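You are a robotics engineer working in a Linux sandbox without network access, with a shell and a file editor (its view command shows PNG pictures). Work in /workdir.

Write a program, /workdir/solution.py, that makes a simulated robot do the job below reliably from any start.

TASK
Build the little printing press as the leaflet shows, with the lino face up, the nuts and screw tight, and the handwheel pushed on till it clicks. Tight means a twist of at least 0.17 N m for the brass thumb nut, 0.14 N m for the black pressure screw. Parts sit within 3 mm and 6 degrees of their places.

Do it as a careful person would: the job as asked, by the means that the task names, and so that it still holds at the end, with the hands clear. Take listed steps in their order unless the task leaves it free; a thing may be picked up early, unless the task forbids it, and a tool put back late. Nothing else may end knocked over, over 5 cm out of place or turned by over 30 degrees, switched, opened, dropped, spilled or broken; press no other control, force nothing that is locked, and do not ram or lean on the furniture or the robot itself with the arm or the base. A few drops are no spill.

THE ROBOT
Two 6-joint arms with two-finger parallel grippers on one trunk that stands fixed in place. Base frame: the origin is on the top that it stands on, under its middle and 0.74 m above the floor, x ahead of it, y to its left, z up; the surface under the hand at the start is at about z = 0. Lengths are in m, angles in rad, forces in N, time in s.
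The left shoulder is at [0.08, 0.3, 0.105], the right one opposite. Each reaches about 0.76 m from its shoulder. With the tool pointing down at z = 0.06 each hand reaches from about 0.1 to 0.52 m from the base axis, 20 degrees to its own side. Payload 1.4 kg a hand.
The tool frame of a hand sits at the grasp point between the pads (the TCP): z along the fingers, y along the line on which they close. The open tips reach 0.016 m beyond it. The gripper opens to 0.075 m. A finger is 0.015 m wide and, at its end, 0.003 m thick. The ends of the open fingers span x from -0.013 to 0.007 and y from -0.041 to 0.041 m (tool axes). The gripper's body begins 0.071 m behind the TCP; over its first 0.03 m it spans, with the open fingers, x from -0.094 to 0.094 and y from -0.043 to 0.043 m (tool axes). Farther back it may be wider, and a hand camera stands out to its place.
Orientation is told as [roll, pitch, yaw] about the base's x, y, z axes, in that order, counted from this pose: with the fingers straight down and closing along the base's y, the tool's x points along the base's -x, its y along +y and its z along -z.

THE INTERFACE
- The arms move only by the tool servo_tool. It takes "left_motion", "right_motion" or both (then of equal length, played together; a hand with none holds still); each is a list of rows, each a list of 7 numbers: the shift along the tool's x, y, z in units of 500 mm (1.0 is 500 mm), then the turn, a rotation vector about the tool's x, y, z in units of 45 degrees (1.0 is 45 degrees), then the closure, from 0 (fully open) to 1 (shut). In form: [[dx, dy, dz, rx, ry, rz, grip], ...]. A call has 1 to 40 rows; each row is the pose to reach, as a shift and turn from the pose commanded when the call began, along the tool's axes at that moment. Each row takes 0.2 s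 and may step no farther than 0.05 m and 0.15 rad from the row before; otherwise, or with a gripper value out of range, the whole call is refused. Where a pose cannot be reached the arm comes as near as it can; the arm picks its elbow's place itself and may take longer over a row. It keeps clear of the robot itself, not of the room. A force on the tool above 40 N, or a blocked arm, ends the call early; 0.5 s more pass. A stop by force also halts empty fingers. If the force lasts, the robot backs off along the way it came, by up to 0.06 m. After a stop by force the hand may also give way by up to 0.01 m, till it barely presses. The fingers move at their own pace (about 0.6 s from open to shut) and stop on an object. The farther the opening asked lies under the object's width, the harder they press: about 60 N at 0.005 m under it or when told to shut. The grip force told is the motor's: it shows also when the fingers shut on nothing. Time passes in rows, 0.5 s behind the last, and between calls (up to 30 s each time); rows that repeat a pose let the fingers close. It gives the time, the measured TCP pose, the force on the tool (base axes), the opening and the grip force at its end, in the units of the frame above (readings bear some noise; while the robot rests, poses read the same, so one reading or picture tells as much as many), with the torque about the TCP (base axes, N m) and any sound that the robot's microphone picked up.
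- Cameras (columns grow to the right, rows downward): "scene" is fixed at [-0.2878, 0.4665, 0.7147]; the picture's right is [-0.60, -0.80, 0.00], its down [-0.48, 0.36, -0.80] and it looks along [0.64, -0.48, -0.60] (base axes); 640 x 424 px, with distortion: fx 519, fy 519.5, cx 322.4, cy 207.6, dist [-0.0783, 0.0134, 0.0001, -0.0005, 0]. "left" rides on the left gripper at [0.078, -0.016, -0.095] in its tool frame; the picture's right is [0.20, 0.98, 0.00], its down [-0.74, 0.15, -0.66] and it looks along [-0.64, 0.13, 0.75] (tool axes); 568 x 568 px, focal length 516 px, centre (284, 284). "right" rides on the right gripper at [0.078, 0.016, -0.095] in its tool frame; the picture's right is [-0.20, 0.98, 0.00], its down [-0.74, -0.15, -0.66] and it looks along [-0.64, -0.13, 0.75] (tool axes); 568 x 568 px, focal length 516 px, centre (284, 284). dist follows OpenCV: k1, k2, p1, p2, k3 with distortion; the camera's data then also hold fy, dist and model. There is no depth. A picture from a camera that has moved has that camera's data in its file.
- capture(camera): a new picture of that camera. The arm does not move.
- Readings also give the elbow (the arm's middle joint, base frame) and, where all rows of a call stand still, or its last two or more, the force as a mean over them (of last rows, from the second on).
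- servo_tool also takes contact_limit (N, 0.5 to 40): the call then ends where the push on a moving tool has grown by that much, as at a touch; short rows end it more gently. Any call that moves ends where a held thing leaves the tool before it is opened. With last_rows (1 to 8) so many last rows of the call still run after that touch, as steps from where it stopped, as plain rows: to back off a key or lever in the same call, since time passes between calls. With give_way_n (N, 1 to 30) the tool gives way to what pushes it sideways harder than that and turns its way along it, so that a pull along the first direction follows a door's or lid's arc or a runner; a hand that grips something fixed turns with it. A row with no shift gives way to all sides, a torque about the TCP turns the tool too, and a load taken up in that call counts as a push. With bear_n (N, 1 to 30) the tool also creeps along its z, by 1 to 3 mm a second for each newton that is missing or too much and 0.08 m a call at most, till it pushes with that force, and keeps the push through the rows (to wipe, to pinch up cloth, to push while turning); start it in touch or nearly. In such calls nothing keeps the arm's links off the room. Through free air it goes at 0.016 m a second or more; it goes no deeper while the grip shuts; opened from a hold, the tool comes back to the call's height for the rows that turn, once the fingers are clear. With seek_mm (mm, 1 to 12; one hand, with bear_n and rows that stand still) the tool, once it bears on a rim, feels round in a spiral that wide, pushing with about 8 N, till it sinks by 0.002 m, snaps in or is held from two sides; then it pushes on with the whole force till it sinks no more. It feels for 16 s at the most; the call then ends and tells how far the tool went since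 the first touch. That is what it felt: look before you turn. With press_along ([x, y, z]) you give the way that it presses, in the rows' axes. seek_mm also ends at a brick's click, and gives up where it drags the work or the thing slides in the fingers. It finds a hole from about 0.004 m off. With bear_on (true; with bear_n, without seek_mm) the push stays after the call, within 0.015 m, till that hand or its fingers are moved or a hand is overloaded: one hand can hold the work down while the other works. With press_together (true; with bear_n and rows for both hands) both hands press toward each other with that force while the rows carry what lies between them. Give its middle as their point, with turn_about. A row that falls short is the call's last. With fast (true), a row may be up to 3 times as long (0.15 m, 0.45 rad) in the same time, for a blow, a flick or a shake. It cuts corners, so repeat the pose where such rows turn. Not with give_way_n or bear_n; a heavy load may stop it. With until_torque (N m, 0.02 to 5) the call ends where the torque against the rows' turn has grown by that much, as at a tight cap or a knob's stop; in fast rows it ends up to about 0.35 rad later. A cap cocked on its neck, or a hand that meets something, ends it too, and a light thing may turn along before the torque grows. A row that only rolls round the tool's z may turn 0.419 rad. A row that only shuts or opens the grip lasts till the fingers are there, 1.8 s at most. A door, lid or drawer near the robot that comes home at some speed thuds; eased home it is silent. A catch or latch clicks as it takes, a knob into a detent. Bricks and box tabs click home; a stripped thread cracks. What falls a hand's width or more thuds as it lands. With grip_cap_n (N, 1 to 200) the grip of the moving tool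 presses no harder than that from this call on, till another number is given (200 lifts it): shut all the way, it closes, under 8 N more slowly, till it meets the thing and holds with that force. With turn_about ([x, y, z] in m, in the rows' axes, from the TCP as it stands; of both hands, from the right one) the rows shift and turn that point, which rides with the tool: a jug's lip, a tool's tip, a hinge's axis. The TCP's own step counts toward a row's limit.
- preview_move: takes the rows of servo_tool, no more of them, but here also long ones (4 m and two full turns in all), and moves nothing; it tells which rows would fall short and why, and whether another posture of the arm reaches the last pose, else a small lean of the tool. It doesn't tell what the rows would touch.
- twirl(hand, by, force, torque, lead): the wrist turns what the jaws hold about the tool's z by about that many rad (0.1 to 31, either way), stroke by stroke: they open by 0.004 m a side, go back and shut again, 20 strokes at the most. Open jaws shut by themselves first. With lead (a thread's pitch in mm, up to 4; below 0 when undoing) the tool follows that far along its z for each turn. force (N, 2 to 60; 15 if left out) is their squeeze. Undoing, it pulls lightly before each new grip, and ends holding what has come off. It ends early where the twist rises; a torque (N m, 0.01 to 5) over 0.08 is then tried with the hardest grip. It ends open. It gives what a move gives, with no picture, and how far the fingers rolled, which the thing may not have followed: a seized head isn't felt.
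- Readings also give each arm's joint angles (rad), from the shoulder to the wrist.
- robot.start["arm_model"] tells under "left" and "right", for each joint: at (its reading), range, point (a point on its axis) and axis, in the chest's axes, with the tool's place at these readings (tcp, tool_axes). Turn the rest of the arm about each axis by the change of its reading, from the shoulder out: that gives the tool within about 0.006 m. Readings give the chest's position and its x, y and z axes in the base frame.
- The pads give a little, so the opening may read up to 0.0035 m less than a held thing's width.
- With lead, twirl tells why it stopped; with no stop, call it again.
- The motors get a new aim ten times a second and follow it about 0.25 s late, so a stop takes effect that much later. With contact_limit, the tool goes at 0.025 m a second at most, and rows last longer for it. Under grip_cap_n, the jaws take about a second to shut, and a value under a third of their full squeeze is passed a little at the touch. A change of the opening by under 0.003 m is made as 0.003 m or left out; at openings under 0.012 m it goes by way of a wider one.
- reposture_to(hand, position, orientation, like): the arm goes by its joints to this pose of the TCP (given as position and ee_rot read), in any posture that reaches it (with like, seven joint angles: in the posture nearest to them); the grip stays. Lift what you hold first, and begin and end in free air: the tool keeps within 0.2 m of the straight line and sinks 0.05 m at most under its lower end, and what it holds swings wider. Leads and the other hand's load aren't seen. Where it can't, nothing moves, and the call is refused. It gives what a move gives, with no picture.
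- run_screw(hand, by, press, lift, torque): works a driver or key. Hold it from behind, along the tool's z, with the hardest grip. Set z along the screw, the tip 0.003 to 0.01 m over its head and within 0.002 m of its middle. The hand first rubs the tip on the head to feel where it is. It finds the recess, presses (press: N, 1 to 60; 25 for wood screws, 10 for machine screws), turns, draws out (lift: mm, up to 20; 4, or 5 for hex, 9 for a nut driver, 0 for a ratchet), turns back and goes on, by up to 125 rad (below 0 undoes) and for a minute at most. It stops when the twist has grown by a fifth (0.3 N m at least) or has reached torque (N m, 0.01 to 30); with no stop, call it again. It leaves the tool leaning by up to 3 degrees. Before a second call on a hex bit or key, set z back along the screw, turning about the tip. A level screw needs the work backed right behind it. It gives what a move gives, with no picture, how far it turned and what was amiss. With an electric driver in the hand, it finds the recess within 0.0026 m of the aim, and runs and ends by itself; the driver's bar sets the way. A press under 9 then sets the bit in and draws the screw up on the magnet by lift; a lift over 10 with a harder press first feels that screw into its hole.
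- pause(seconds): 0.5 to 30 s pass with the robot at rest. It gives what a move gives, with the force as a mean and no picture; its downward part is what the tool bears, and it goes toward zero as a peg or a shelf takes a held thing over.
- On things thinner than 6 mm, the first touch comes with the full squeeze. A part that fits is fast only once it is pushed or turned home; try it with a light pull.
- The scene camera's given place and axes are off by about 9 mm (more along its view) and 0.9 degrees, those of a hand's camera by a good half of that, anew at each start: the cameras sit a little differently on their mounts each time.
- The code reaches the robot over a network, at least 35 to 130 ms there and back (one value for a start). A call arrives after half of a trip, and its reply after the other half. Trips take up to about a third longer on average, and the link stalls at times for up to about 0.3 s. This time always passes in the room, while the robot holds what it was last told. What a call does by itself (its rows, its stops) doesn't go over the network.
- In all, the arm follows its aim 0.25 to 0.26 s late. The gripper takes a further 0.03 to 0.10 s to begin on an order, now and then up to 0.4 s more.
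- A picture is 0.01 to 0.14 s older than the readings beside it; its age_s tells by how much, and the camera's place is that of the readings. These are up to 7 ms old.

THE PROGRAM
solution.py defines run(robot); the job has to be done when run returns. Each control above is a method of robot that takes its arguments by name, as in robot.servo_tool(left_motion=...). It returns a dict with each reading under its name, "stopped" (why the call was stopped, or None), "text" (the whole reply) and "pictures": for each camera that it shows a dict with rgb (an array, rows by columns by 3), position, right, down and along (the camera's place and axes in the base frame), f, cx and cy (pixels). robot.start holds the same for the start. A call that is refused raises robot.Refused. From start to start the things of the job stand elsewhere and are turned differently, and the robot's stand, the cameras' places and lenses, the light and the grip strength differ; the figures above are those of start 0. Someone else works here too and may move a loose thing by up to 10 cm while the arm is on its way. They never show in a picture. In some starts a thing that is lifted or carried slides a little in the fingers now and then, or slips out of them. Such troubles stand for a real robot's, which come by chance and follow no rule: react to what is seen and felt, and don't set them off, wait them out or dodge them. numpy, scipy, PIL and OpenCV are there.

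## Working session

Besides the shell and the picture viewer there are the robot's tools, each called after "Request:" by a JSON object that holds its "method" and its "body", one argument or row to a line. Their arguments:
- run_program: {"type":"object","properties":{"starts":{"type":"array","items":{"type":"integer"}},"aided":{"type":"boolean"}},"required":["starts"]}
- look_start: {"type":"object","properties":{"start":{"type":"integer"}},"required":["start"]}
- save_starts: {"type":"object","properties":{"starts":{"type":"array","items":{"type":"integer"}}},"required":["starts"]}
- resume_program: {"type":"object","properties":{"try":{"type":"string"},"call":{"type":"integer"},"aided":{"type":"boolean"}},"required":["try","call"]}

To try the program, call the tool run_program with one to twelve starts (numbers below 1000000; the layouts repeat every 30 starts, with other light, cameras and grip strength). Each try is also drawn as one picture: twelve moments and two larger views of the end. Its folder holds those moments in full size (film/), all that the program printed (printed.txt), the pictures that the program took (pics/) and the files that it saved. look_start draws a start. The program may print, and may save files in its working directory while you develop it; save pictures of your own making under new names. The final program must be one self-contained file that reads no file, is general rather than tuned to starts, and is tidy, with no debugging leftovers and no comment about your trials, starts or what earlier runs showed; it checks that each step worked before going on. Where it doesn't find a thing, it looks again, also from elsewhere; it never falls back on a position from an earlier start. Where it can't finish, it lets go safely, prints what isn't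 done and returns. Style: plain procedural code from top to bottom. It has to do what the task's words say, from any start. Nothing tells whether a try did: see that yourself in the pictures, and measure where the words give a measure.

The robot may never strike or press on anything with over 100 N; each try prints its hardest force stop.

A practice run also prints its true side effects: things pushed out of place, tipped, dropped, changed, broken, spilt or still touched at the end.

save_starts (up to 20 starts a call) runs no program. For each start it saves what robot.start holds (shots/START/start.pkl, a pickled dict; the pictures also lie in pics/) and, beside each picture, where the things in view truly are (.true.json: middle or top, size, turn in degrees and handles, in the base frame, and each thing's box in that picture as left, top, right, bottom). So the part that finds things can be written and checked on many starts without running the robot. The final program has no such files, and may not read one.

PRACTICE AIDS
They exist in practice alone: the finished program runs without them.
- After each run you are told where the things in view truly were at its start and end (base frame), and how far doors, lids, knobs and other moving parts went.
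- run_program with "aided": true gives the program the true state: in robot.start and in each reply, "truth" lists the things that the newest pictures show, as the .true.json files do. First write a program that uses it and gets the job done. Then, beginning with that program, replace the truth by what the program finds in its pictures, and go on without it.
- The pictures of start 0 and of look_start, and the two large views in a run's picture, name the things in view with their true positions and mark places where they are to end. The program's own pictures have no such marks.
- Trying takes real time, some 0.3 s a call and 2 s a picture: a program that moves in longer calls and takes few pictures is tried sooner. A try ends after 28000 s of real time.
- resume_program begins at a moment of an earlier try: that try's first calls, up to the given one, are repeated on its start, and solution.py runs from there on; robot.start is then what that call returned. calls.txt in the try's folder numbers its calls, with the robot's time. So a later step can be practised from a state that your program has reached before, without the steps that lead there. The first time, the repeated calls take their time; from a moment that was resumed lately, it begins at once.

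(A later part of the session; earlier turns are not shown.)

```bash
cd /workdir; wc -l src/*.py dev/*.py; cat src/a_geometry.py src/b_shapes.py
```

```text
   208 src/a_geometry.py
   189 src/b_shapes.py
   155 src/c_vision.py
   121 src/c_with_search.py
   136 src/d_arms.py
   202 src/e_motion.py
   228 src/f_looking.py
   153 src/g_finding.py
   165 src/h_planning.py
   316 src/i_handling.py
    14 src/z_run.py
    17 dev/b1.py
    46 dev/b2.py
    46 dev/ba.py
    17 dev/c1.py
    13 dev/c2.py
    10 dev/c3.py
    15 dev/c4.py
    19 dev/dv.py
     5 dev/ed.py
     8 dev/f1.py
    13 dev/f2.py
    31 dev/f3.py
    10 dev/f4.py
    14 dev/f5.py
    32 dev/f6.py
   114 dev/fake.py
    12 dev/g1.py
    42 dev/g2.py
    22 dev/g3.py
    14 dev/h1.py
    24 dev/h2.py
    20 dev/k2.py
    49 dev/kin.py
    38 dev/lay.py
    90 dev/lib0.py
    11 dev/m1.py
    23 dev/m2.py
    13 dev/m3.py
     4 dev/mk.py
    41 dev/models0.py
    11 dev/mont.py
    46 dev/p1.py
    20 dev/p10.py
    13 dev/p11.py
    40 dev/p2.py
    10 dev/p3.py
    24 dev/p4.py
    10 dev/p5.py
    18 dev/p9.py
    65 dev/pm.py
    15 dev/rec.py
    68 dev/spy.py
    11 dev/sv.py
    25 dev/t1.py
    12 dev/t2.py
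    20 dev/t3.py
     7 dev/t4.py
    11 dev/t5.py
   135 dev/vis0.py
    25 dev/x1.py
    12 dev/x2.py
     6 dev/x3.py
  3304 total
"""Builds the little printing press with both arms.

The hand cameras find the parts by matching their shapes. Pictures of the press frame
calibrate the arms. Each part is taken with a grasp that also suits its place, lined up
by sight, set in and checked. Poses are 4 x 4 matrices in metres; shapes are given in mm.
"""
import functools
import itertools
from types import SimpleNamespace as Record

import cv2
import numpy as np
from scipy.optimize import least_squares
from scipy.sparse.csgraph import dijkstra
from scipy.spatial import ConvexHull

X, Y, Z = np.eye(3)
MM = 0.001
PI = np.pi
invert = np.linalg.inv


class Trouble(Exception):
    """A step did not work out."""


# ---------------------------------------------------------------- poses

def rigid(turn=(0, 0, 0), shift=(0, 0, 0)):
    pose = np.eye(4)
    pose[:3, :3] = cv2.Rodrigues(np.array(turn, float))[0]
    pose[:3, 3] = shift
    return pose


def moved(shift):
    return rigid(shift=shift)


def from_axes(x, y, z, origin):
    pose = np.eye(4)
    left, _, right = np.linalg.svd(np.array([x, y, z], float).T)
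    pose[:3, :3], pose[:3, 3] = left @ right, origin
    return pose


def apply(pose, points):
    return points @ pose[:3, :3].T + pose[:3, 3]


def apply_all(poses, points):
    return points @ np.swapaxes(poses[:, :3, :3], 1, 2) + poses[:, None, :3, 3]


def twist(pose):
    """The shift and the rotation vector of a pose."""
    return np.concatenate([pose[:3, 3], cv2.Rodrigues(pose[:3, :3])[0].ravel()])


def untwist(step):
    return rigid(step[3:], step[:3])


def adjoint(pose):
    """Carries a small twist from a pose's own axes to those that the pose is given in."""
    carry = np.zeros((6, 6))
    carry[:3, :3] = carry[3:, 3:] = pose[:3, :3]
    carry[:3, 3:] = np.cross(pose[:3, 3], pose[:3, :3].T).T
    return carry


def turned_about(point, turn):
    return moved(point) @ rigid(turn) @ moved(-np.asarray(point))


def between(start, end, share):
    return start @ untwist(share * twist(invert(start) @ end))


def length(vectors):
    return np.sqrt(np.sum(np.square(vectors), axis=-1))


def unit(vectors):
    return vectors / (length(vectors)[..., None] + 1e-12)


def angle_between(a, b):
    return np.arccos(np.clip(np.sum(unit(a) * unit(b), axis=-1), -1, 1))


# ---------------------------------------------------------------- shapes made of convex solids

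def box(xs, ys, zs):
    return np.array(list(itertools.product(xs, ys, zs)), float)


def stack(*layers):
    """A solid through rectangles, each given as (xs, ys, z)."""
    return np.vstack([box(xs, ys, [z]) for xs, ys, z in layers])


def lathe(profile, axis=Z, origin=(0, 0, 0), sides=32):
    """A round solid from (radius, height) pairs."""
    turns = np.arange(sides)[:, None] * 2 * PI / sides
    circle = np.cos(turns) * np.roll(axis, 1) + np.sin(turns) * np.roll(axis, 2)
    return np.vstack([radius * circle + height * axis + origin for radius, height in profile])


def both(size):
    return -size, size


def mirrored(solids, *axes):
    for axis in axes:
        solids = solids + [solid * (1 - 2 * axis) for solid in solids]
    return solids


def depth(shape, points):
    """How far points lie outside the shape (below zero: inside)."""
    heights = points @ shape.planes[:, :3].T + shape.planes[:, 3]
    return np.maximum.reduceat(heights, shape.first, axis=1).min(1)


def edge_samples(corners, hull, step):
    """Rows of point, direction and the two face normals along a solid's edges."""
    rows = []
    normals = hull.equations[:, :3]
    for face, (triangle, neighbours) in enumerate(zip(hull.simplices, hull.neighbors)):
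        for k, other in enumerate(neighbours):
            if other > face and normals[face] @ normals[other] < 0.9999:
                a, b = corners[np.delete(triangle, k)]
                count = max(1, round(length(b - a) / step))
                shares = (np.arange(count)[:, None] + 0.5) / count
                rest = np.concatenate([unit(b - a), normals[face], normals[other]])
                rows.append(np.hstack([a + shares * (b - a), np.tile(rest, (count, 1))]))
    return np.vstack(rows)


def skin_samples(corners, hull, spacing):
    """Rows of point and normal, strewn evenly over a solid's faces."""
    triangles = corners[hull.simplices]
    areas = length(np.cross(triangles[:, 1] - triangles[:, 0], triangles[:, 2] - triangles[:, 0])) / 2
    chance = np.random.default_rng(0)
    faces = chance.choice(len(areas), int(areas.sum() / spacing ** 2) + 1, p=areas / areas.sum())
    shares = chance.dirichlet([2, 2, 2], len(faces))
    return np.hstack([np.einsum("nk,nkd->nd", shares, triangles[faces]), hull.equations[faces, :3]])


def make_shape(painted, rings=(), step=2.0):
    """painted: {tint: solids}. rings: (centre, radius, normal) of circles seen on its faces."""
    tints = [tint for tint in painted for _ in painted[tint]]
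    solids = [solid * MM for tint in painted for solid in painted[tint]]
    hulls = [ConvexHull(solid) for solid in solids]
    planes = [np.unique(hull.equations.round(6), axis=0) for hull in hulls]
    corners = np.vstack(solids)
    shape = Record(solids=solids, corners=corners, low=corners.min(0), high=corners.max(0),
                   planes=np.vstack(planes), first=np.cumsum([0] + [len(p) for p in planes[:-1]]),
                   outlines={})
    shape.centre = (shape.low + shape.high) / 2
    shape.radius = length(corners - shape.centre).max()

    edges = np.vstack([edge_samples(solid, hull, step * MM) for solid, hull in zip(solids, hulls)])
    at, one, two = edges[:, :3], edges[:, 6:9], edges[:, 9:12]
    left, right, over = (depth(shape, at + 0.2 * MM * unit(way)) < 0 for way in (one - two, two - one, one + two))
    sharp = np.sum(one * two, axis=1) < 0.92
    keep = np.where(sharp, np.where(over, left ^ right, ~(left ^ right)), ~over)
    edges, sharp = edges[keep], sharp[keep]
    shape.hull_points = np.vstack([edges[:, :3], corners])
    for centre, radius, normal in rings:
        spokes = lathe([(1, 0)], np.abs(normal), sides=max(12, int(2 * PI * radius / step)))
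        normals = np.tile(normal, (len(spokes), 2))
        edges = np.vstack([edges, np.hstack([(centre + radius * spokes) * MM, np.cross(normal, spokes), normals])])
        sharp = np.append(sharp, np.ones(len(spokes), bool))
    shape.edges, shape.sharp = edges, sharp

    skins = [skin_samples(solid, hull, shape.radius / 7) for solid, hull in zip(solids, hulls)]
    skin, tint = np.vstack(skins), np.repeat(tints, [len(rows) for rows in skins])
    outside = depth(shape, skin[:, :3] + 0.3 * MM * skin[:, 3:]) > 0
    shape.skin, shape.tint = skin[outside], tint[outside]
    points = np.vstack([shape.hull_points, shape.skin[:, :3]])
    shape.cloud = points[np.unique((points / min(0.018, shape.radius / 3)).round(), axis=0, return_index=True)[1]]
    return shape


def hidden(shape, eye, points, swell=-0.05 * MM):
    """Which points the shape, grown by swell, hides from the eye (all in the shape's axes)."""
    rays = points - eye
    reach = length(rays)[:, None]
    slope = (rays / reach) @ shape.planes[:, :3].T
    meets = (swell - shape.planes[:, :3] @ eye - shape.planes[:, 3]) / np.where(np.abs(slope) < 1e-9, 1e-9, slope)
    enter = np.maximum.reduceat(np.where(slope < -1e-9, meets, 0), shape.first, axis=1)
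    leave = np.minimum.reduceat(np.where(slope >= -1e-9, meets, 9), shape.first, axis=1)
    return ((enter < leave) & (enter < reach - 0.7 * MM)).any(1)


def gap(shape, pose, other, other_pose, far=0.02):
    """The clearance between two shapes, told up to far."""
    if length(apply(pose, shape.centre) - apply(other_pose, other.centre)) > shape.radius + other.radius + far:
        return far
    relative = invert(pose) @ other_pose
    for body, points in ((shape, apply(relative, other.hull_points)), (other, apply(invert(relative), shape.hull_points))):
        near = points[((points > body.low - far) & (points < body.high + far)).all(1)]
        if len(near):
            far = min(far, depth(body, near).min())
    return far


# ---------------------------------------------------------------- the press and its parts
# Every part is drawn as it sits in the press: x along the bed, y along the rollers, z up.

STUDS = [np.array([-18.5, 41, 0]), np.array([18.5, -41, 0])]


def frame_shape():
    post = np.vstack([stack(((10.6, 41.8), (35.2, 46.9), 11.7), ((11.6, 26), (35.2, 46.9), 121.9)),
                      box([10.6], (35.2, 46.9), [120])])
    legs = [box(xs, (18.9, 25.3), (11.7, 43.3)) for xs in ((20.2, 29.9), (69.5, 79))]
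    guide = stack(((15, 26.2), (29.6, 35.2), 44.1), ((15, 26.2), (29.6, 35.2), 58.8), ((15, 26.2), (34, 35.2), 62.5))
    studs = [lathe([(2.95, 121.9), (2.95, 145.3), (2, 146.2)], origin=stud, sides=16) for stud in STUDS]
    return make_shape({
        "green": [box(both(85), both(55.9), (1.3, 11.7))] + mirrored([post] + legs, X, Y)
        + mirrored([box(both(10.6), (35.2, 46.9), (11.7, 21.6))], Y),
        "steel": mirrored([box((16.9, 82.1), (18, 26.2), (43.3, 50))], X, Y) + studs,
        "bronze": mirrored([guide], X, Y)}, step=3)


def board_shape():
    """The parts board with its wooden rests, in the frame's axes."""
    rests = mirrored([box((-80, 40), (371, 380), (0, 15))], Y) + [box((80, 102), (154, 176), (0, 23.3))]
    rests += [box((48.5, 92), (y - 4, y + 4), (0, 9.5)) for y in (-167, -223)]
    for (x, half), y in itertools.product(((-30, 16), (-120, 11)), (-154, -236)):
        rests += [box((x - half, x + half), (y - 4, y + 4), (0, 10))]
        rests += [box((x + side * half, x + side * (half - 5.2)), (y - 4, y + 4), (10, 20.4)) for side in (-1, 1)]
    rests += [box((-82, -26), ys, (0, 11)) for ys in ((-305, -299.5), (-325, -319))]
    rests += [box(xs, (-319, -305), (0, 11)) for xs in ((-82, -77), (-31, -26))]
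    rests += [box((-40, 60), (276, 324), (0, 9.5)), box((-10, 50), (155, 175), (0, 9.5))]
    return make_shape({"grey": [box((-170, 130), both(380), (-6, 0))], "wood": rests}, step=5)


def surroundings_shape():
    """Room to keep out of, in the frame's axes: the leaflet, the wall and the goods beside the board."""
    return make_shape({"grey": [stack(((153, 400), (-200, 320), -6), ((275, 400), (-200, 320), 270)),
                                box((350, 400), both(800), (-6, 700)), box((220, 400), both(800), (-6, 30)),
                                box((-200, 50), (-800, -415), (-6, 45)), box((120, 400), (600, 800), (-6, 60))]}, step=15)


def bearing_shape():
    foot = stack((both(8.55), both(9), 0), (both(10.06), both(9), 2.5), (both(10.06), both(9), 9.1))
    prong = stack(((5.23, 10.06), both(9), 9.1), ((5.23, 10.06), both(9), 31), ((8, 10.06), both(9), 36))
    flange = stack(((10.06, 14), (7.7, 9), 2.5), ((10.06, 14), (6.25, 9), 5.5), ((10.06, 14), (6.25, 9), 36))
    return make_shape({"bronze": [foot] + mirrored([prong], X) + mirrored([flange], X, Y)}, step=1.5)


def block_shape():
    core = stack((both(8.3), both(4.9), 0), (both(10.06), both(6.25), 2.5), (both(10.06), both(6.25), 16))
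    cheek = stack((both(14), (7.7, 9), 5), (both(14), (6.25, 9), 8), (both(14), (6.25, 9), 16))
    return make_shape({"black": [core] + mirrored([cheek], Y)}, step=1.5)


def steel_roller_shape():
    return make_shape({"steel": [lathe([(13, -29), (14, -28), (14, 28), (13, 29)], Y),
                                 lathe([(4, -78), (5, -77), (5, 49), (4, 50)], Y, sides=20)]})


def rubber_roller_shape():
    return make_shape({"black": [lathe([(13.85, -34.5), (13.85, 34.5)], Y)], "steel": [lathe([(10, -47), (10, 47)], Y)]})


def bed_shape():
    rim = mirrored([box((27.8, 75), both(28.75), (5, 10))], X) + mirrored([box(both(27.8), (22.2, 28.75), (5, 10))], Y)
    return make_shape({"steel": [box(both(75), both(28.75), (0.3, 5))] + rim}, step=2.5)


def lino_shape():
    return make_shape({"wood": [box(both(27), both(21.8), (0.7, 10.5))], "print": [box(both(27), both(21.8), (10.5, 12.8))]})


def yoke_shape():
    return make_shape({"steel": [box(both(14), both(34), (0.2, 9.9))] + mirrored([box(both(8.9), (34, 47), (0.2, 9.9))], Y)})


def bridge_shape():
    holes = [((0, 0, 14), 3.6, Z)] + [(stud + z * Z, 3.2, way * Z) for stud in STUDS for z, way in ((9.9, 1), (0, -1))]
    return make_shape({"green": [box(both(26), both(53), (0, 9.9))], "brass": [lathe([(9.1, 9.9), (9.1, 14)], sides=24)]}, holes)


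def nut_shape():
    return make_shape({"brass": [lathe([(10.8, 4), (10.8, 14)]), lathe([(6, 0), (6, 4)], sides=20)]},
                      [((0, 0, 14), 2.75, Z), ((0, 0, 0), 2.75, -Z)], step=1.5)


def screw_shape():
    return make_shape({"black": [lathe([(14.7, 36), (14.7, 46.5), (13.5, 48)])],
                       "steel": [lathe([(2.7, 0), (4, 1.5), (4, 36)], sides=20)]}, step=1.5)


def wheel_shape():
    disc = lathe([(26, 0), (28, -2), (28, -12), (26, -14)], Y, sides=40)
    return make_shape({"red": [disc]}, [((0, 0, 0), 4.9, Y), ((0, -14, 0), 20.4, -Y), ((0, -14, 0), 9.1, -Y)])


def along(axis, places, start=(0, 0, 0)):
    return [np.add(start, place * axis) for place in places]


def make_kind(name, shape, tint, ups, grips, axis=Z, folds=2):
    """ups: the ways up that it can rest. grips: (closing axis, width, middles). It looks the same folds times round axis."""
    grasps = []
    for closing, width, middles in grips:
        for middle, turn, reach, sign in itertools.product(middles, np.radians(range(0, 360, 10)), (9, 2), (1, -1)[:1 + (folds == 2)]):
            ahead = rigid(closing * turn)[:3, :3] @ np.roll(closing, 1)
            pose = from_axes(np.cross(sign * closing, ahead), sign * closing, ahead, np.multiply(middle, MM)) @ moved((MM, 0, -reach * MM))
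            cost = 20 * length(np.multiply(middle, MM) - shape.centre) + 0.04 * reach + 0.6 * (width < 12)
            grasps.append((pose, width, min(75, np.ptp(shape.corners @ closing) / MM + 12), cost))
    poses, widths, openings, costs = map(np.array, zip(*grasps)) if grasps else [()] * 4
    return Record(name=name, shape=shape, tint=tint, ups=ups, axis=axis, round=folds > 2,
                  twins=np.array([rigid(axis * 2 * PI * k / folds) for k in range(folds)]),
                  grasps=Record(poses=poses, widths=widths, openings=openings, costs=costs))


def make_kinds():
    kinds = [
        make_kind("bed", bed_shape(), "steel", [Z], [(Y, 58, along(X, (0, 25, 40, 46, 52, 60), 7 * Z))]),
        make_kind("bridge", bridge_shape(), "green", [Z, -Z], [(X, 52, [(0, y, z) for y in (0, 12, 24) for z in (6, 9)])]),
        make_kind("steel roller", steel_roller_shape(), "steel", [Z],
                  [(X, 28, along(Y, (-18, -9, 0, 9, 18))), (X, 10, along(Y, (-62, -69)))], Y, 24),
        make_kind("rubber roller", rubber_roller_shape(), "black", [Z], [(X, 28, along(Y, (-16, -8, 0, 8, 16)))], Y, 24),
        make_kind("yoke", yoke_shape(), "steel", [Z], [(X, 28, along(Y, (0, 10, 20), 6 * Z))]),
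        make_kind("handwheel", wheel_shape(), "red", [Z, Y, -Y],
                  [(X, 56, [(0, -7, 0)]), (Y, 14, [(0, -7, 20)]), (-Y, 14, [(0, -7, 20)])], Y, 24),
        make_kind("lino", lino_shape(), "print", [Z, -Z],
                  [(Y, 44, [(x, 0, z) for x in (0, 8, 16, 21) for z in (9, 12)]), (X, 54, [(0, y, z) for y in (0, 10) for z in (9, 12)])]),
        make_kind("screw", screw_shape(), "black", [X, Z, -Z], [(X, 30, along(Z, (40, 44))), (X, 8, along(Z, (18, 26)))], Z, 24),
        make_kind("bearing", bearing_shape(), "bronze", [Z, Y, X],
                  [(Y, 18, [(x, 0, z) for x in (0, 7) for z in (8, 19, 29)]), (X, 28, along(Z, (12, 20, 28)))]),
        make_kind("block", block_shape(), "black", [Z, Y, X, -Z],
                  [(Y, 18, [(x, 0, z) for x in (0, 6) for z in (9, 12)]), (X, 28, along(Z, (9, 12)))]),
        make_kind("nut", nut_shape(), "brass", [Z, -Z, X, unit(X + Z)],
                  [(X, 22, along(Z, (8, 11))), (Z, 14, [(0, 0, 7)]), (-Z, 14, [(0, 0, 7)])], Z, 24)]
    return {kind.name: kind for kind in kinds}


def make_step(name, place, gates, drop, base=None, way=Z, entry=None):
    """Where a part sits in the frame. It is lined up with its base at gates mm out along way, and may fall the last drop mm.

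    Where the hand cannot follow it all the way, it is let go at entry and then pushed home."""
    seat = moved(np.multiply(place, MM))
    return Record(name=name, seat=seat, gates=np.multiply(gates, MM), drop=drop * MM, base=base, way=way,
                  entry=seat if entry is None else seat @ entry, threaded=name in ("nut", "screw"))


STEPS = [make_step("bearing", (0, 41, 21.6), (130, 103), 50), make_step("bearing", (0, -41, 21.6), (130, 103), 50),
         make_step("steel roller", (0, 0, 35.8), (130,), 45), make_step("bed", (0, 0, 49.7), (102, 16), 8),
         make_step("lino", (0, 0, 54), (80, 7), 0, "bed", entry=rigid(0.12 * Y, (-0.02, 0, 0.0041))),
         make_step("rubber roller", (0, 0, 80.8), (84, 57), 25),
         make_step("block", (0, 41, 90.8), (61, 34), 20), make_step("block", (0, -41, 90.8), (61, 34), 20),
         make_step("yoke", (0, 0, 106.6), (45, 18), 12), make_step("bridge", (0, 0, 121.9), (36, 27), 5),
         make_step("nut", STUDS[0] + 131.8 * Z, (27, 17), 0), make_step("nut", STUDS[1] + 131.8 * Z, (27, 17), 0),
         make_step("screw", (0, 0, 116.5), (36, 22), 0, "bridge"),
         make_step("handwheel", (0, -66, 35.8), (26, 15), 0, "steel roller", -Y)]


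# ---------------------------------------------------------------- the hand, in the tool's axes

def finger_solids(opening):
    cuts = [((-4.5, 6.4), (0, 2.7), 16), ((-13.5, 6.8), (0, 4.1), 6), ((-27.4, 7.8), (0, 6.6), -12.6),
            ((-42, 8.8), (0.9, 13.5), -32), ((-66, 13), (0.5, 19), -52)]
    solids = [stack(a, b) for a, b in zip(cuts, cuts[1:])] + [box((-93, 14), (0, 22), (-66, -52))]
    return mirrored([solid + Y * opening / 2 for solid in solids], Y)


@functools.cache
def fingers_shape(opening):
    return make_shape({"black": finger_solids(opening)}, step=1.5)


@functools.cache
def hand_shape(side, opening):
    """The whole hand at an opening in whole mm. side is 1 for the left one and -1 for the right."""
    camera = np.array([87, -18 * side, -105])
    body = [box((-94, 8), both(44), (-84, -66)), box((-94, -70), both(18), (-110, -84)),
            lathe([(32, -84), (32, -196)], origin=(-44, 0, 0), sides=12),
            np.vstack([box(both(5), both(5), both(5)) + end for end in (camera, (-20, 0, -114))]),
            lathe([(12, -19), (20, -8), (20, 8), (12, 19)], origin=camera, sides=8)]
    return make_shape({"black": finger_solids(opening) + body}, step=4)


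@functools.cache
def hand_points(side, width, opening):
    """Points all over a hand whose fingers move between two openings."""
    shapes = [hand_shape(side, opening)] + [fingers_shape(size) for size in (width, (width + opening) // 2)]
    skins = [skin_samples(solid, ConvexHull(solid), 3.5 * MM)[:, :3] for solid in shapes[0].solids]
    points = np.vstack([shapes[0].hull_points] + skins + [shape.hull_points[shape.hull_points[:, 2] > -0.01] for shape in shapes[1:]])
    return points[(depth(shapes[0], points) > -MM) | (points[:, 2] > -0.01)].astype(np.float32)
```

```bash
cd /workdir; cat src/c_*.py
```

```text
# ---------------------------------------------------------------- pictures

def make_view(shot, pose):
    """A picture with its camera's pose. The image is scaled so that its grain is about one."""
    rgb = shot["rgb"].astype(np.float32)
    image = np.sqrt(cv2.GaussianBlur(rgb, (0, 0), 0.7) + 4)
    grain = np.median(length(image[:, 2:] - image[:, :-2]))
    return Record(rgb=rgb, image=image / max(grain, 0.05), pose=pose, f=shot["f"], size=np.array(rgb.shape[1::-1]),
                  centre=np.array([shot["cx"], shot["cy"]]) - 0.5, white=np.median(rgb, axis=(0, 1)),
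                  screens=[], balls=np.zeros((0, 4)), maps={})


def project(view, points):
    """Pixels of points that are given in the camera's axes."""
    return points[..., :2] / np.maximum(points[..., 2:], 1e-3) * view.f + view.centre


def look_up(image, pixels):
    pixels = pixels.astype(np.float32).reshape(len(pixels), -1, 2)
    return cv2.remap(image, pixels[..., 0], pixels[..., 1], cv2.INTER_LINEAR, borderMode=cv2.BORDER_REPLICATE)


def outline(shape, eye):
    """The edge samples that an eye sees on the shape alone."""
    towards = eye - shape.edges[:, :3]
    one, two = (np.sum(towards * shape.edges[:, k:k + 3], axis=1) > 0 for k in (6, 9))
    edges = shape.edges[(one ^ two) | (one & two & shape.sharp)]
    return edges[~hidden(shape, eye, edges[:, :3])]


def facing_skin(shape, eye):
    index = np.nonzero(np.sum(unit(eye - shape.skin[:, :3]) * shape.skin[:, 3:], axis=1) > 0.15)[0]
    return index[~hidden(shape, eye, shape.skin[index, :3])]


def in_sight(view, thing, points, screens):
    """Which points of a thing lie in the picture and behind none of the screens."""
    placed = apply(thing.pose, points)
    local = apply(invert(view.pose), placed)
    pixels = project(view, local)
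    clear = (pixels > 4).all(1) & (pixels < view.size - 5).all(1) & (local[:, 2] > 0.02)
    eye = view.pose[:3, 3]
    rays, reach = unit(placed - eye), length(placed - eye)[:, None]
    ahead = rays @ (view.balls[:, :3] - eye).T
    clear &= ~((length(view.balls[:, :3] - eye) ** 2 - ahead ** 2 < view.balls[:, 3] ** 2) & (ahead > 0) & (ahead < reach)).any(1)
    for screen in screens:
        middle = apply(screen.pose, screen.shape.centre) - eye
        near = clear & (middle @ middle - (rays @ middle) ** 2 < (screen.shape.radius + 2 * MM) ** 2)
        if screen is not thing and near.any():
            back = invert(screen.pose)
            clear[near] = ~hidden(screen.shape, apply(back, eye), apply(back, placed[near]), screen.swell)
    return clear


def screens_of(view, things):
    """What may hide something in a view: the given things, and the hands as they stood then."""
    return list(things) + [Record(shape=shape, pose=view.pose @ pose, swell=swell) for shape, pose, swell in view.screens]


def edge_pixels(view, relative, edges):
    """Camera points, pixels and image normals of edge samples."""
    points = apply(relative, edges[:, :3])
    pixels = project(view, points)
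    along = unit(project(view, points + 0.1 * MM * edges[:, 3:6] @ relative[:3, :3].T) - pixels)
    return points, pixels, along[:, ::-1] * [1, -1]


def seen_edges(view, thing, things):
    edges = outline(thing.shape, apply(invert(thing.pose), view.pose[:3, 3]))
    return edges[in_sight(view, thing, edges[:, :3], screens_of(view, things))]


def match_edges(view, pixels, normals, width):
    """For each sample: the offset to the likeliest edge across it, and how good that edge is."""
    reach = int(max(3, 2.5 * width))
    offsets = np.arange(-reach - 1, reach + 1.01, 0.5)
    line = pixels[:, None] + offsets[:, None] * normals[:, None]
    aside = normals[:, None, ::-1] * [1, -1]
    strands = [look_up(view.image, line + k * aside) for k in (-2, 0, 2)]
    profile = sum(strands) / 3
    across = length(profile[:, 3:-1] - profile[:, 1:-3])
    along = length((strands[2] - strands[0])[:, 2:-2]) / 4
    offsets = offsets[2:-2]
    peak = np.zeros_like(across)
    peak[:, 1:-1] = (across[:, 1:-1] > across[:, :-2]) & (across[:, 1:-1] >= across[:, 2:])
    worth = peak * across ** 2 / (across ** 2 + 2 + 2 * along ** 2) * np.exp(-0.5 * (offsets / width) ** 2)
    best, rows = worth.argmax(1).clip(1, len(offsets) - 2), np.arange(len(pixels))
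    a, b, c = (across[rows, best + k] for k in (-1, 0, 1))
    return offsets[best] + 0.25 * np.clip((a - c) / np.minimum(a - 2 * b + c, -1e-6), -2, 2), worth[rows, best]


def tie(first, on_first, second, on_second, spread):
    """A belief that two places coincide, within spread (mm and degrees, in their own axes)."""
    return first, on_first, second, on_second, 1 / (np.array(spread) * np.repeat([MM, PI / 180], 3))


def adjust(free, sights, ties, things, widths):
    """Moves the free views and things till the edges of all sights (view, thing) lie on the pictures' edges.

    Gives the covariance of the first of them, in its own axes."""
    place = {id(item): slice(6 * k, 6 * k + 6) for k, item in enumerate(free)}

    def spread_out(*parts):
        rows = np.zeros((len(parts[0][1]), 6 * len(free)))
        for item, columns in parts:
            if id(item) in place:
                rows[:, place[id(item)]] += columns
        return rows

    for round_, width in enumerate(widths):
        if round_ % 2 == 0:
            samples = [seen_edges(view, thing, things) for view, thing in sights]
        slopes, misses, worths = [np.zeros((0, 6 * len(free)))], [[]], [[]]
        for (view, thing), edges in zip(sights, samples):
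            if len(edges) < 6:
                continue
            relative = invert(view.pose) @ thing.pose
            points, pixels, normals = edge_pixels(view, relative, edges)
            miss, worth = match_edges(view, pixels, normals, width)
            pull = np.c_[normals, -np.sum(normals * points[:, :2], axis=1) / points[:, 2]] * view.f / points[:, 2:]
            own = pull @ relative[:3, :3]
            slopes.append(spread_out((thing, np.c_[own, np.cross(edges[:, :3], own)]),
                                     (view, -np.c_[pull, np.cross(points, pull)])))
            misses.append(miss)
            worths.append(worth / max(1, width / 1.5) ** 2)
        slopes, misses, worths = np.vstack(slopes), np.concatenate(misses), np.concatenate(worths)
        stiffness, drive = np.eye(6 * len(free)) * 1e-3, np.zeros(6 * len(free))
        for first, on_first, second, on_second, weights in ties:
            rows = weights[:, None] * spread_out((first, -adjoint(invert(on_first))), (second, adjoint(invert(on_second))))
            stiffness += rows.T @ rows
            drive -= rows.T @ (weights * twist(invert(first.pose @ on_first) @ second.pose @ on_second))
        step = np.zeros(6 * len(free))
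        for _ in range(4):
            weighted = slopes.T * (worths / (1 + ((misses - slopes @ step) / (0.5 * width)) ** 2))
            step = np.linalg.solve(weighted @ slopes + stiffness, weighted @ misses + drive)
        for item in free:
            item.pose = item.pose @ untwist(step[place[id(item)]])
    return invert(weighted @ slopes + stiffness)[:6, :6]



def fit_score(view, thing, things):
    """How well the picture bears out a thing's edges, most of all its silhouette, and the share of them in sight."""
    eye = apply(invert(thing.pose), view.pose[:3, 3])
    whole = outline(thing.shape, eye)
    edges = whole[in_sight(view, thing, whole[:, :3], screens_of(view, things))]
    if len(edges) < 12:
        return 0, 0
    _, pixels, normals = edge_pixels(view, invert(view.pose) @ thing.pose, edges)
    misses, worths = match_edges(view, pixels, normals, 3)
    hits = worths * (np.abs(misses) < 1.2)
    rim = np.prod([np.sum((eye - edges[:, :3]) * edges[:, k:k + 3], axis=1) for k in (6, 9)], axis=0) < 0
    present = np.average(np.minimum(hits / 0.5, 1), weights=0.3 + rim)
    return 0.4 * hits.sum() / (worths.sum() + 0.1) + 0.6 * present, len(edges) / len(whole)

# ---------------------------------------------------------------- searching pictures

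TINTS = ["green", "bronze", "brass", "black", "red", "steel", "wood", "print"]
BORDER = 100


def ramp(values, none, full):
    return np.clip((values - none) / (full - none), 0, 1)


def tint_fits(view, colours):
    """For each tint, how well the colours fit it."""
    red, light, blue = np.moveaxis(np.log((colours + 3) / (view.white + 3)), -1, 0)
    warm, yellow = red - light, light - blue
    plain = ramp(np.abs(warm - 0.03) + np.abs(yellow) + 0.06 * np.minimum(light, 0), 0.22, 0.1)
    return [ramp(warm, -0.08, -0.2), ramp(yellow, 0.3, 0.55) * ramp(yellow - warm, 0.05, 0.25),
            ramp(yellow, 0.3, 0.5) * ramp(yellow - 1.6 * warm, -0.05, 0.2), plain * ramp(light, -0.25, -0.6),
            ramp(warm - yellow, 0.15, 0.45), plain * ramp(light, -1.3, -0.7), ramp(warm, 0.12, 0.25) * ramp(yellow, 0.1, 0.25),
            ramp(warm, 0.015, 0.05) * ramp(yellow, 0.2, 0.11)]


def tint_score(view, thing, things):
    """How well the picture bears out a thing's colours."""
    shape = thing.shape
    index = facing_skin(shape, apply(invert(thing.pose), view.pose[:3, 3]))
    index = index[in_sight(view, thing, shape.skin[index, :3], screens_of(view, things))]
    if len(index) < 4:
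        return 0
    pixels = project(view, apply(invert(view.pose) @ thing.pose, shape.skin[index, :3]))
    fits = tint_fits(view, look_up(cv2.blur(view.rgb, (3, 3)), pixels)[:, 0])
    return np.mean([fits[TINTS.index(tint)][k] for k, tint in enumerate(shape.tint[index])])


def edge_maps(view, size):
    """For eight directions, how clearly an edge runs by each pixel."""
    small = cv2.resize(view.image, size, interpolation=cv2.INTER_AREA)
    right, down = cv2.Sobel(small, -1, 1, 0) / 8, cv2.Sobel(small, -1, 0, 1) / 8
    cosine, sine = (right ** 2 - down ** 2).sum(2), (2 * right * down).sum(2)
    power = np.hypot(cosine, sine) + 1e-6
    crest = np.maximum(np.sqrt(power) - 0.8 * cv2.blur(np.sqrt(power), (7, 7)), 0) ** 2
    fits = [np.maximum(0, (cosine * np.cos(turn) + sine * np.sin(turn)) / power) ** 2 for turn in np.arange(8) * PI / 4]
    return [cv2.GaussianBlur(cv2.dilate(fit * crest / (crest + 0.25), np.ones((3, 3))), (0, 0), 0.8) for fit in fits]


def feature_maps(view, shrink):
    """Edge and tint maps at a reduced size, with a neutral value on the fingers and round the picture."""
    if shrink not in view.maps:
        size = tuple(view.size // shrink)
        maps = np.array(edge_maps(view, size) + tint_fits(view, cv2.resize(view.rgb, size, interpolation=cv2.INTER_AREA)), np.float32)
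        covered = np.zeros(size[::-1], np.uint8)
        for shape, pose, _ in view.screens[:1]:
            for solid in shape.solids:
                cv2.fillConvexPoly(covered, cv2.convexHull((project(view, apply(pose, solid)) / shrink).astype(np.int32)), 1)
        maps[:, cv2.dilate(covered, np.ones((3, 3))) > 0] = 0.3
        view.maps[shrink] = np.pad(maps, ((0, 0), (BORDER, BORDER), (BORDER, BORDER)), constant_values=0.3)
    return view.maps[shrink]


def features(shape, eye):
    """A sample of the edges and skin that show from about this eye: points, edge directions and tint channels."""
    way = eye - shape.centre
    key = (*np.round(unit(way) * 8), length(way) < 4 * shape.radius)
    if key not in shape.outlines:
        chance = np.random.default_rng(0)
        edges, skin = outline(shape, eye), facing_skin(shape, eye)
        edges, skin = edges[np.resize(chance.permutation(len(edges)), 72)], np.resize(chance.permutation(skin), 24)
        shape.outlines[key] = (np.vstack([edges[:, :3], shape.skin[skin, :3]]), edges[:, 3:6],
                               [8 + TINTS.index(tint) for tint in shape.tint[skin]])
    return shape.outlines[key]


def slide(view, shape, poses, reach, coarsest=3):
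    """Shifts each pose by up to reach pixels to where it fits the picture best. Gives (score, pose), best first."""
    relative = invert(view.pose) @ poses
    middles = apply_all(relative, shape.centre[None])[:, 0]
    shrink = 2 ** int(np.clip(np.log2(shape.radius * view.f / length(middles[0]) / 13), 1, coarsest))
    points, directions, tints = map(np.array, zip(*[features(shape, invert(pose)[:3, 3]) for pose in relative]))
    pixels = project(view, apply_all(relative, points))
    along = project(view, apply_all(relative, points[:, :72] + 0.1 * MM * directions)) - pixels[:, :72]
    channels = np.hstack([np.round(np.arctan2(along[..., 1], along[..., 0]) * 8 / PI + 4).astype(int) % 8, tints])
    maps, reach = feature_maps(view, shrink), int(reach / shrink) + 1
    windows = np.lib.stride_tricks.sliding_window_view(maps, (2 * reach + 1,) * 2, axis=(1, 2))
    corners = (((pixels + 0.5) / shrink).astype(int) + BORDER - reach).clip(0, np.array(windows.shape[2:0:-1]) - 1)
    found = []
    for pose, middle, channel, corner in zip(relative, middles, channels, corners):
        scores = windows[channel, corner[:, 1], corner[:, 0]].mean(0)
        shift = np.array(np.unravel_index(scores.argmax(), scores.shape))[::-1] - reach
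        ray = np.append(middle[:2] / middle[2] + shift * shrink / view.f, 1)
        found.append((scores.max(), view.pose @ rigid(np.cross(unit(middle), unit(ray))) @ pose))
    return sorted(found, key=lambda entry: -entry[0])


def resting(shape, up, height=0):
    """The pose of a shape that rests this way up, with its middle over the origin."""
    pose = rigid(unit(np.cross(up, Z) + 1e-6 * X) * angle_between(up, Z)) @ moved(-shape.centre)
    return moved((height - apply(pose, shape.corners)[:, 2].min()) * Z) @ pose


def rest_poses(kind, ups, step=10):
    """The different looking poses of a kind on a level top."""
    poses = []
    for up in ups:
        upright = abs(up @ kind.axis) > 0.99
        turns = np.arange(0, 360 / len(kind.twins) if upright else 360, 360 if upright and kind.round else step)
        poses += list(spin(2, np.radians(turns)) @ resting(kind.shape, up))
    return np.array(poses)


def search(view, kind, height, wanted):
    """Likely poses of a kind on a top at this height, at the places that are wanted. Gives (score, pose), best first."""
    found = []
    poses, eye = rest_poses(kind, kind.ups), view.pose[:3, 3]
    fitting = feature_maps(view, 4)[8 + TINTS.index(kind.tint), BORDER:, BORDER:]
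    for pixel in itertools.product(range(55, view.size[0], 92), range(55, 400, 92)):
        ray = view.pose[:3, :3] @ np.append((pixel - view.centre) / view.f, 1)
        place = eye + ray * (eye[2] - height - kind.shape.centre[2]) / max(-ray[2], 0.01)
        column, row = np.array(pixel) // 4
        if wanted(place) and (fitting[max(row - 14, 0):row + 14, max(column - 14, 0):column + 14] > 0.45).sum() > 8:
            found += slide(view, kind.shape, moved((*place[:2], height)) @ poses, 52)[:3]
    return sorted(found, key=lambda entry: -entry[0])
```

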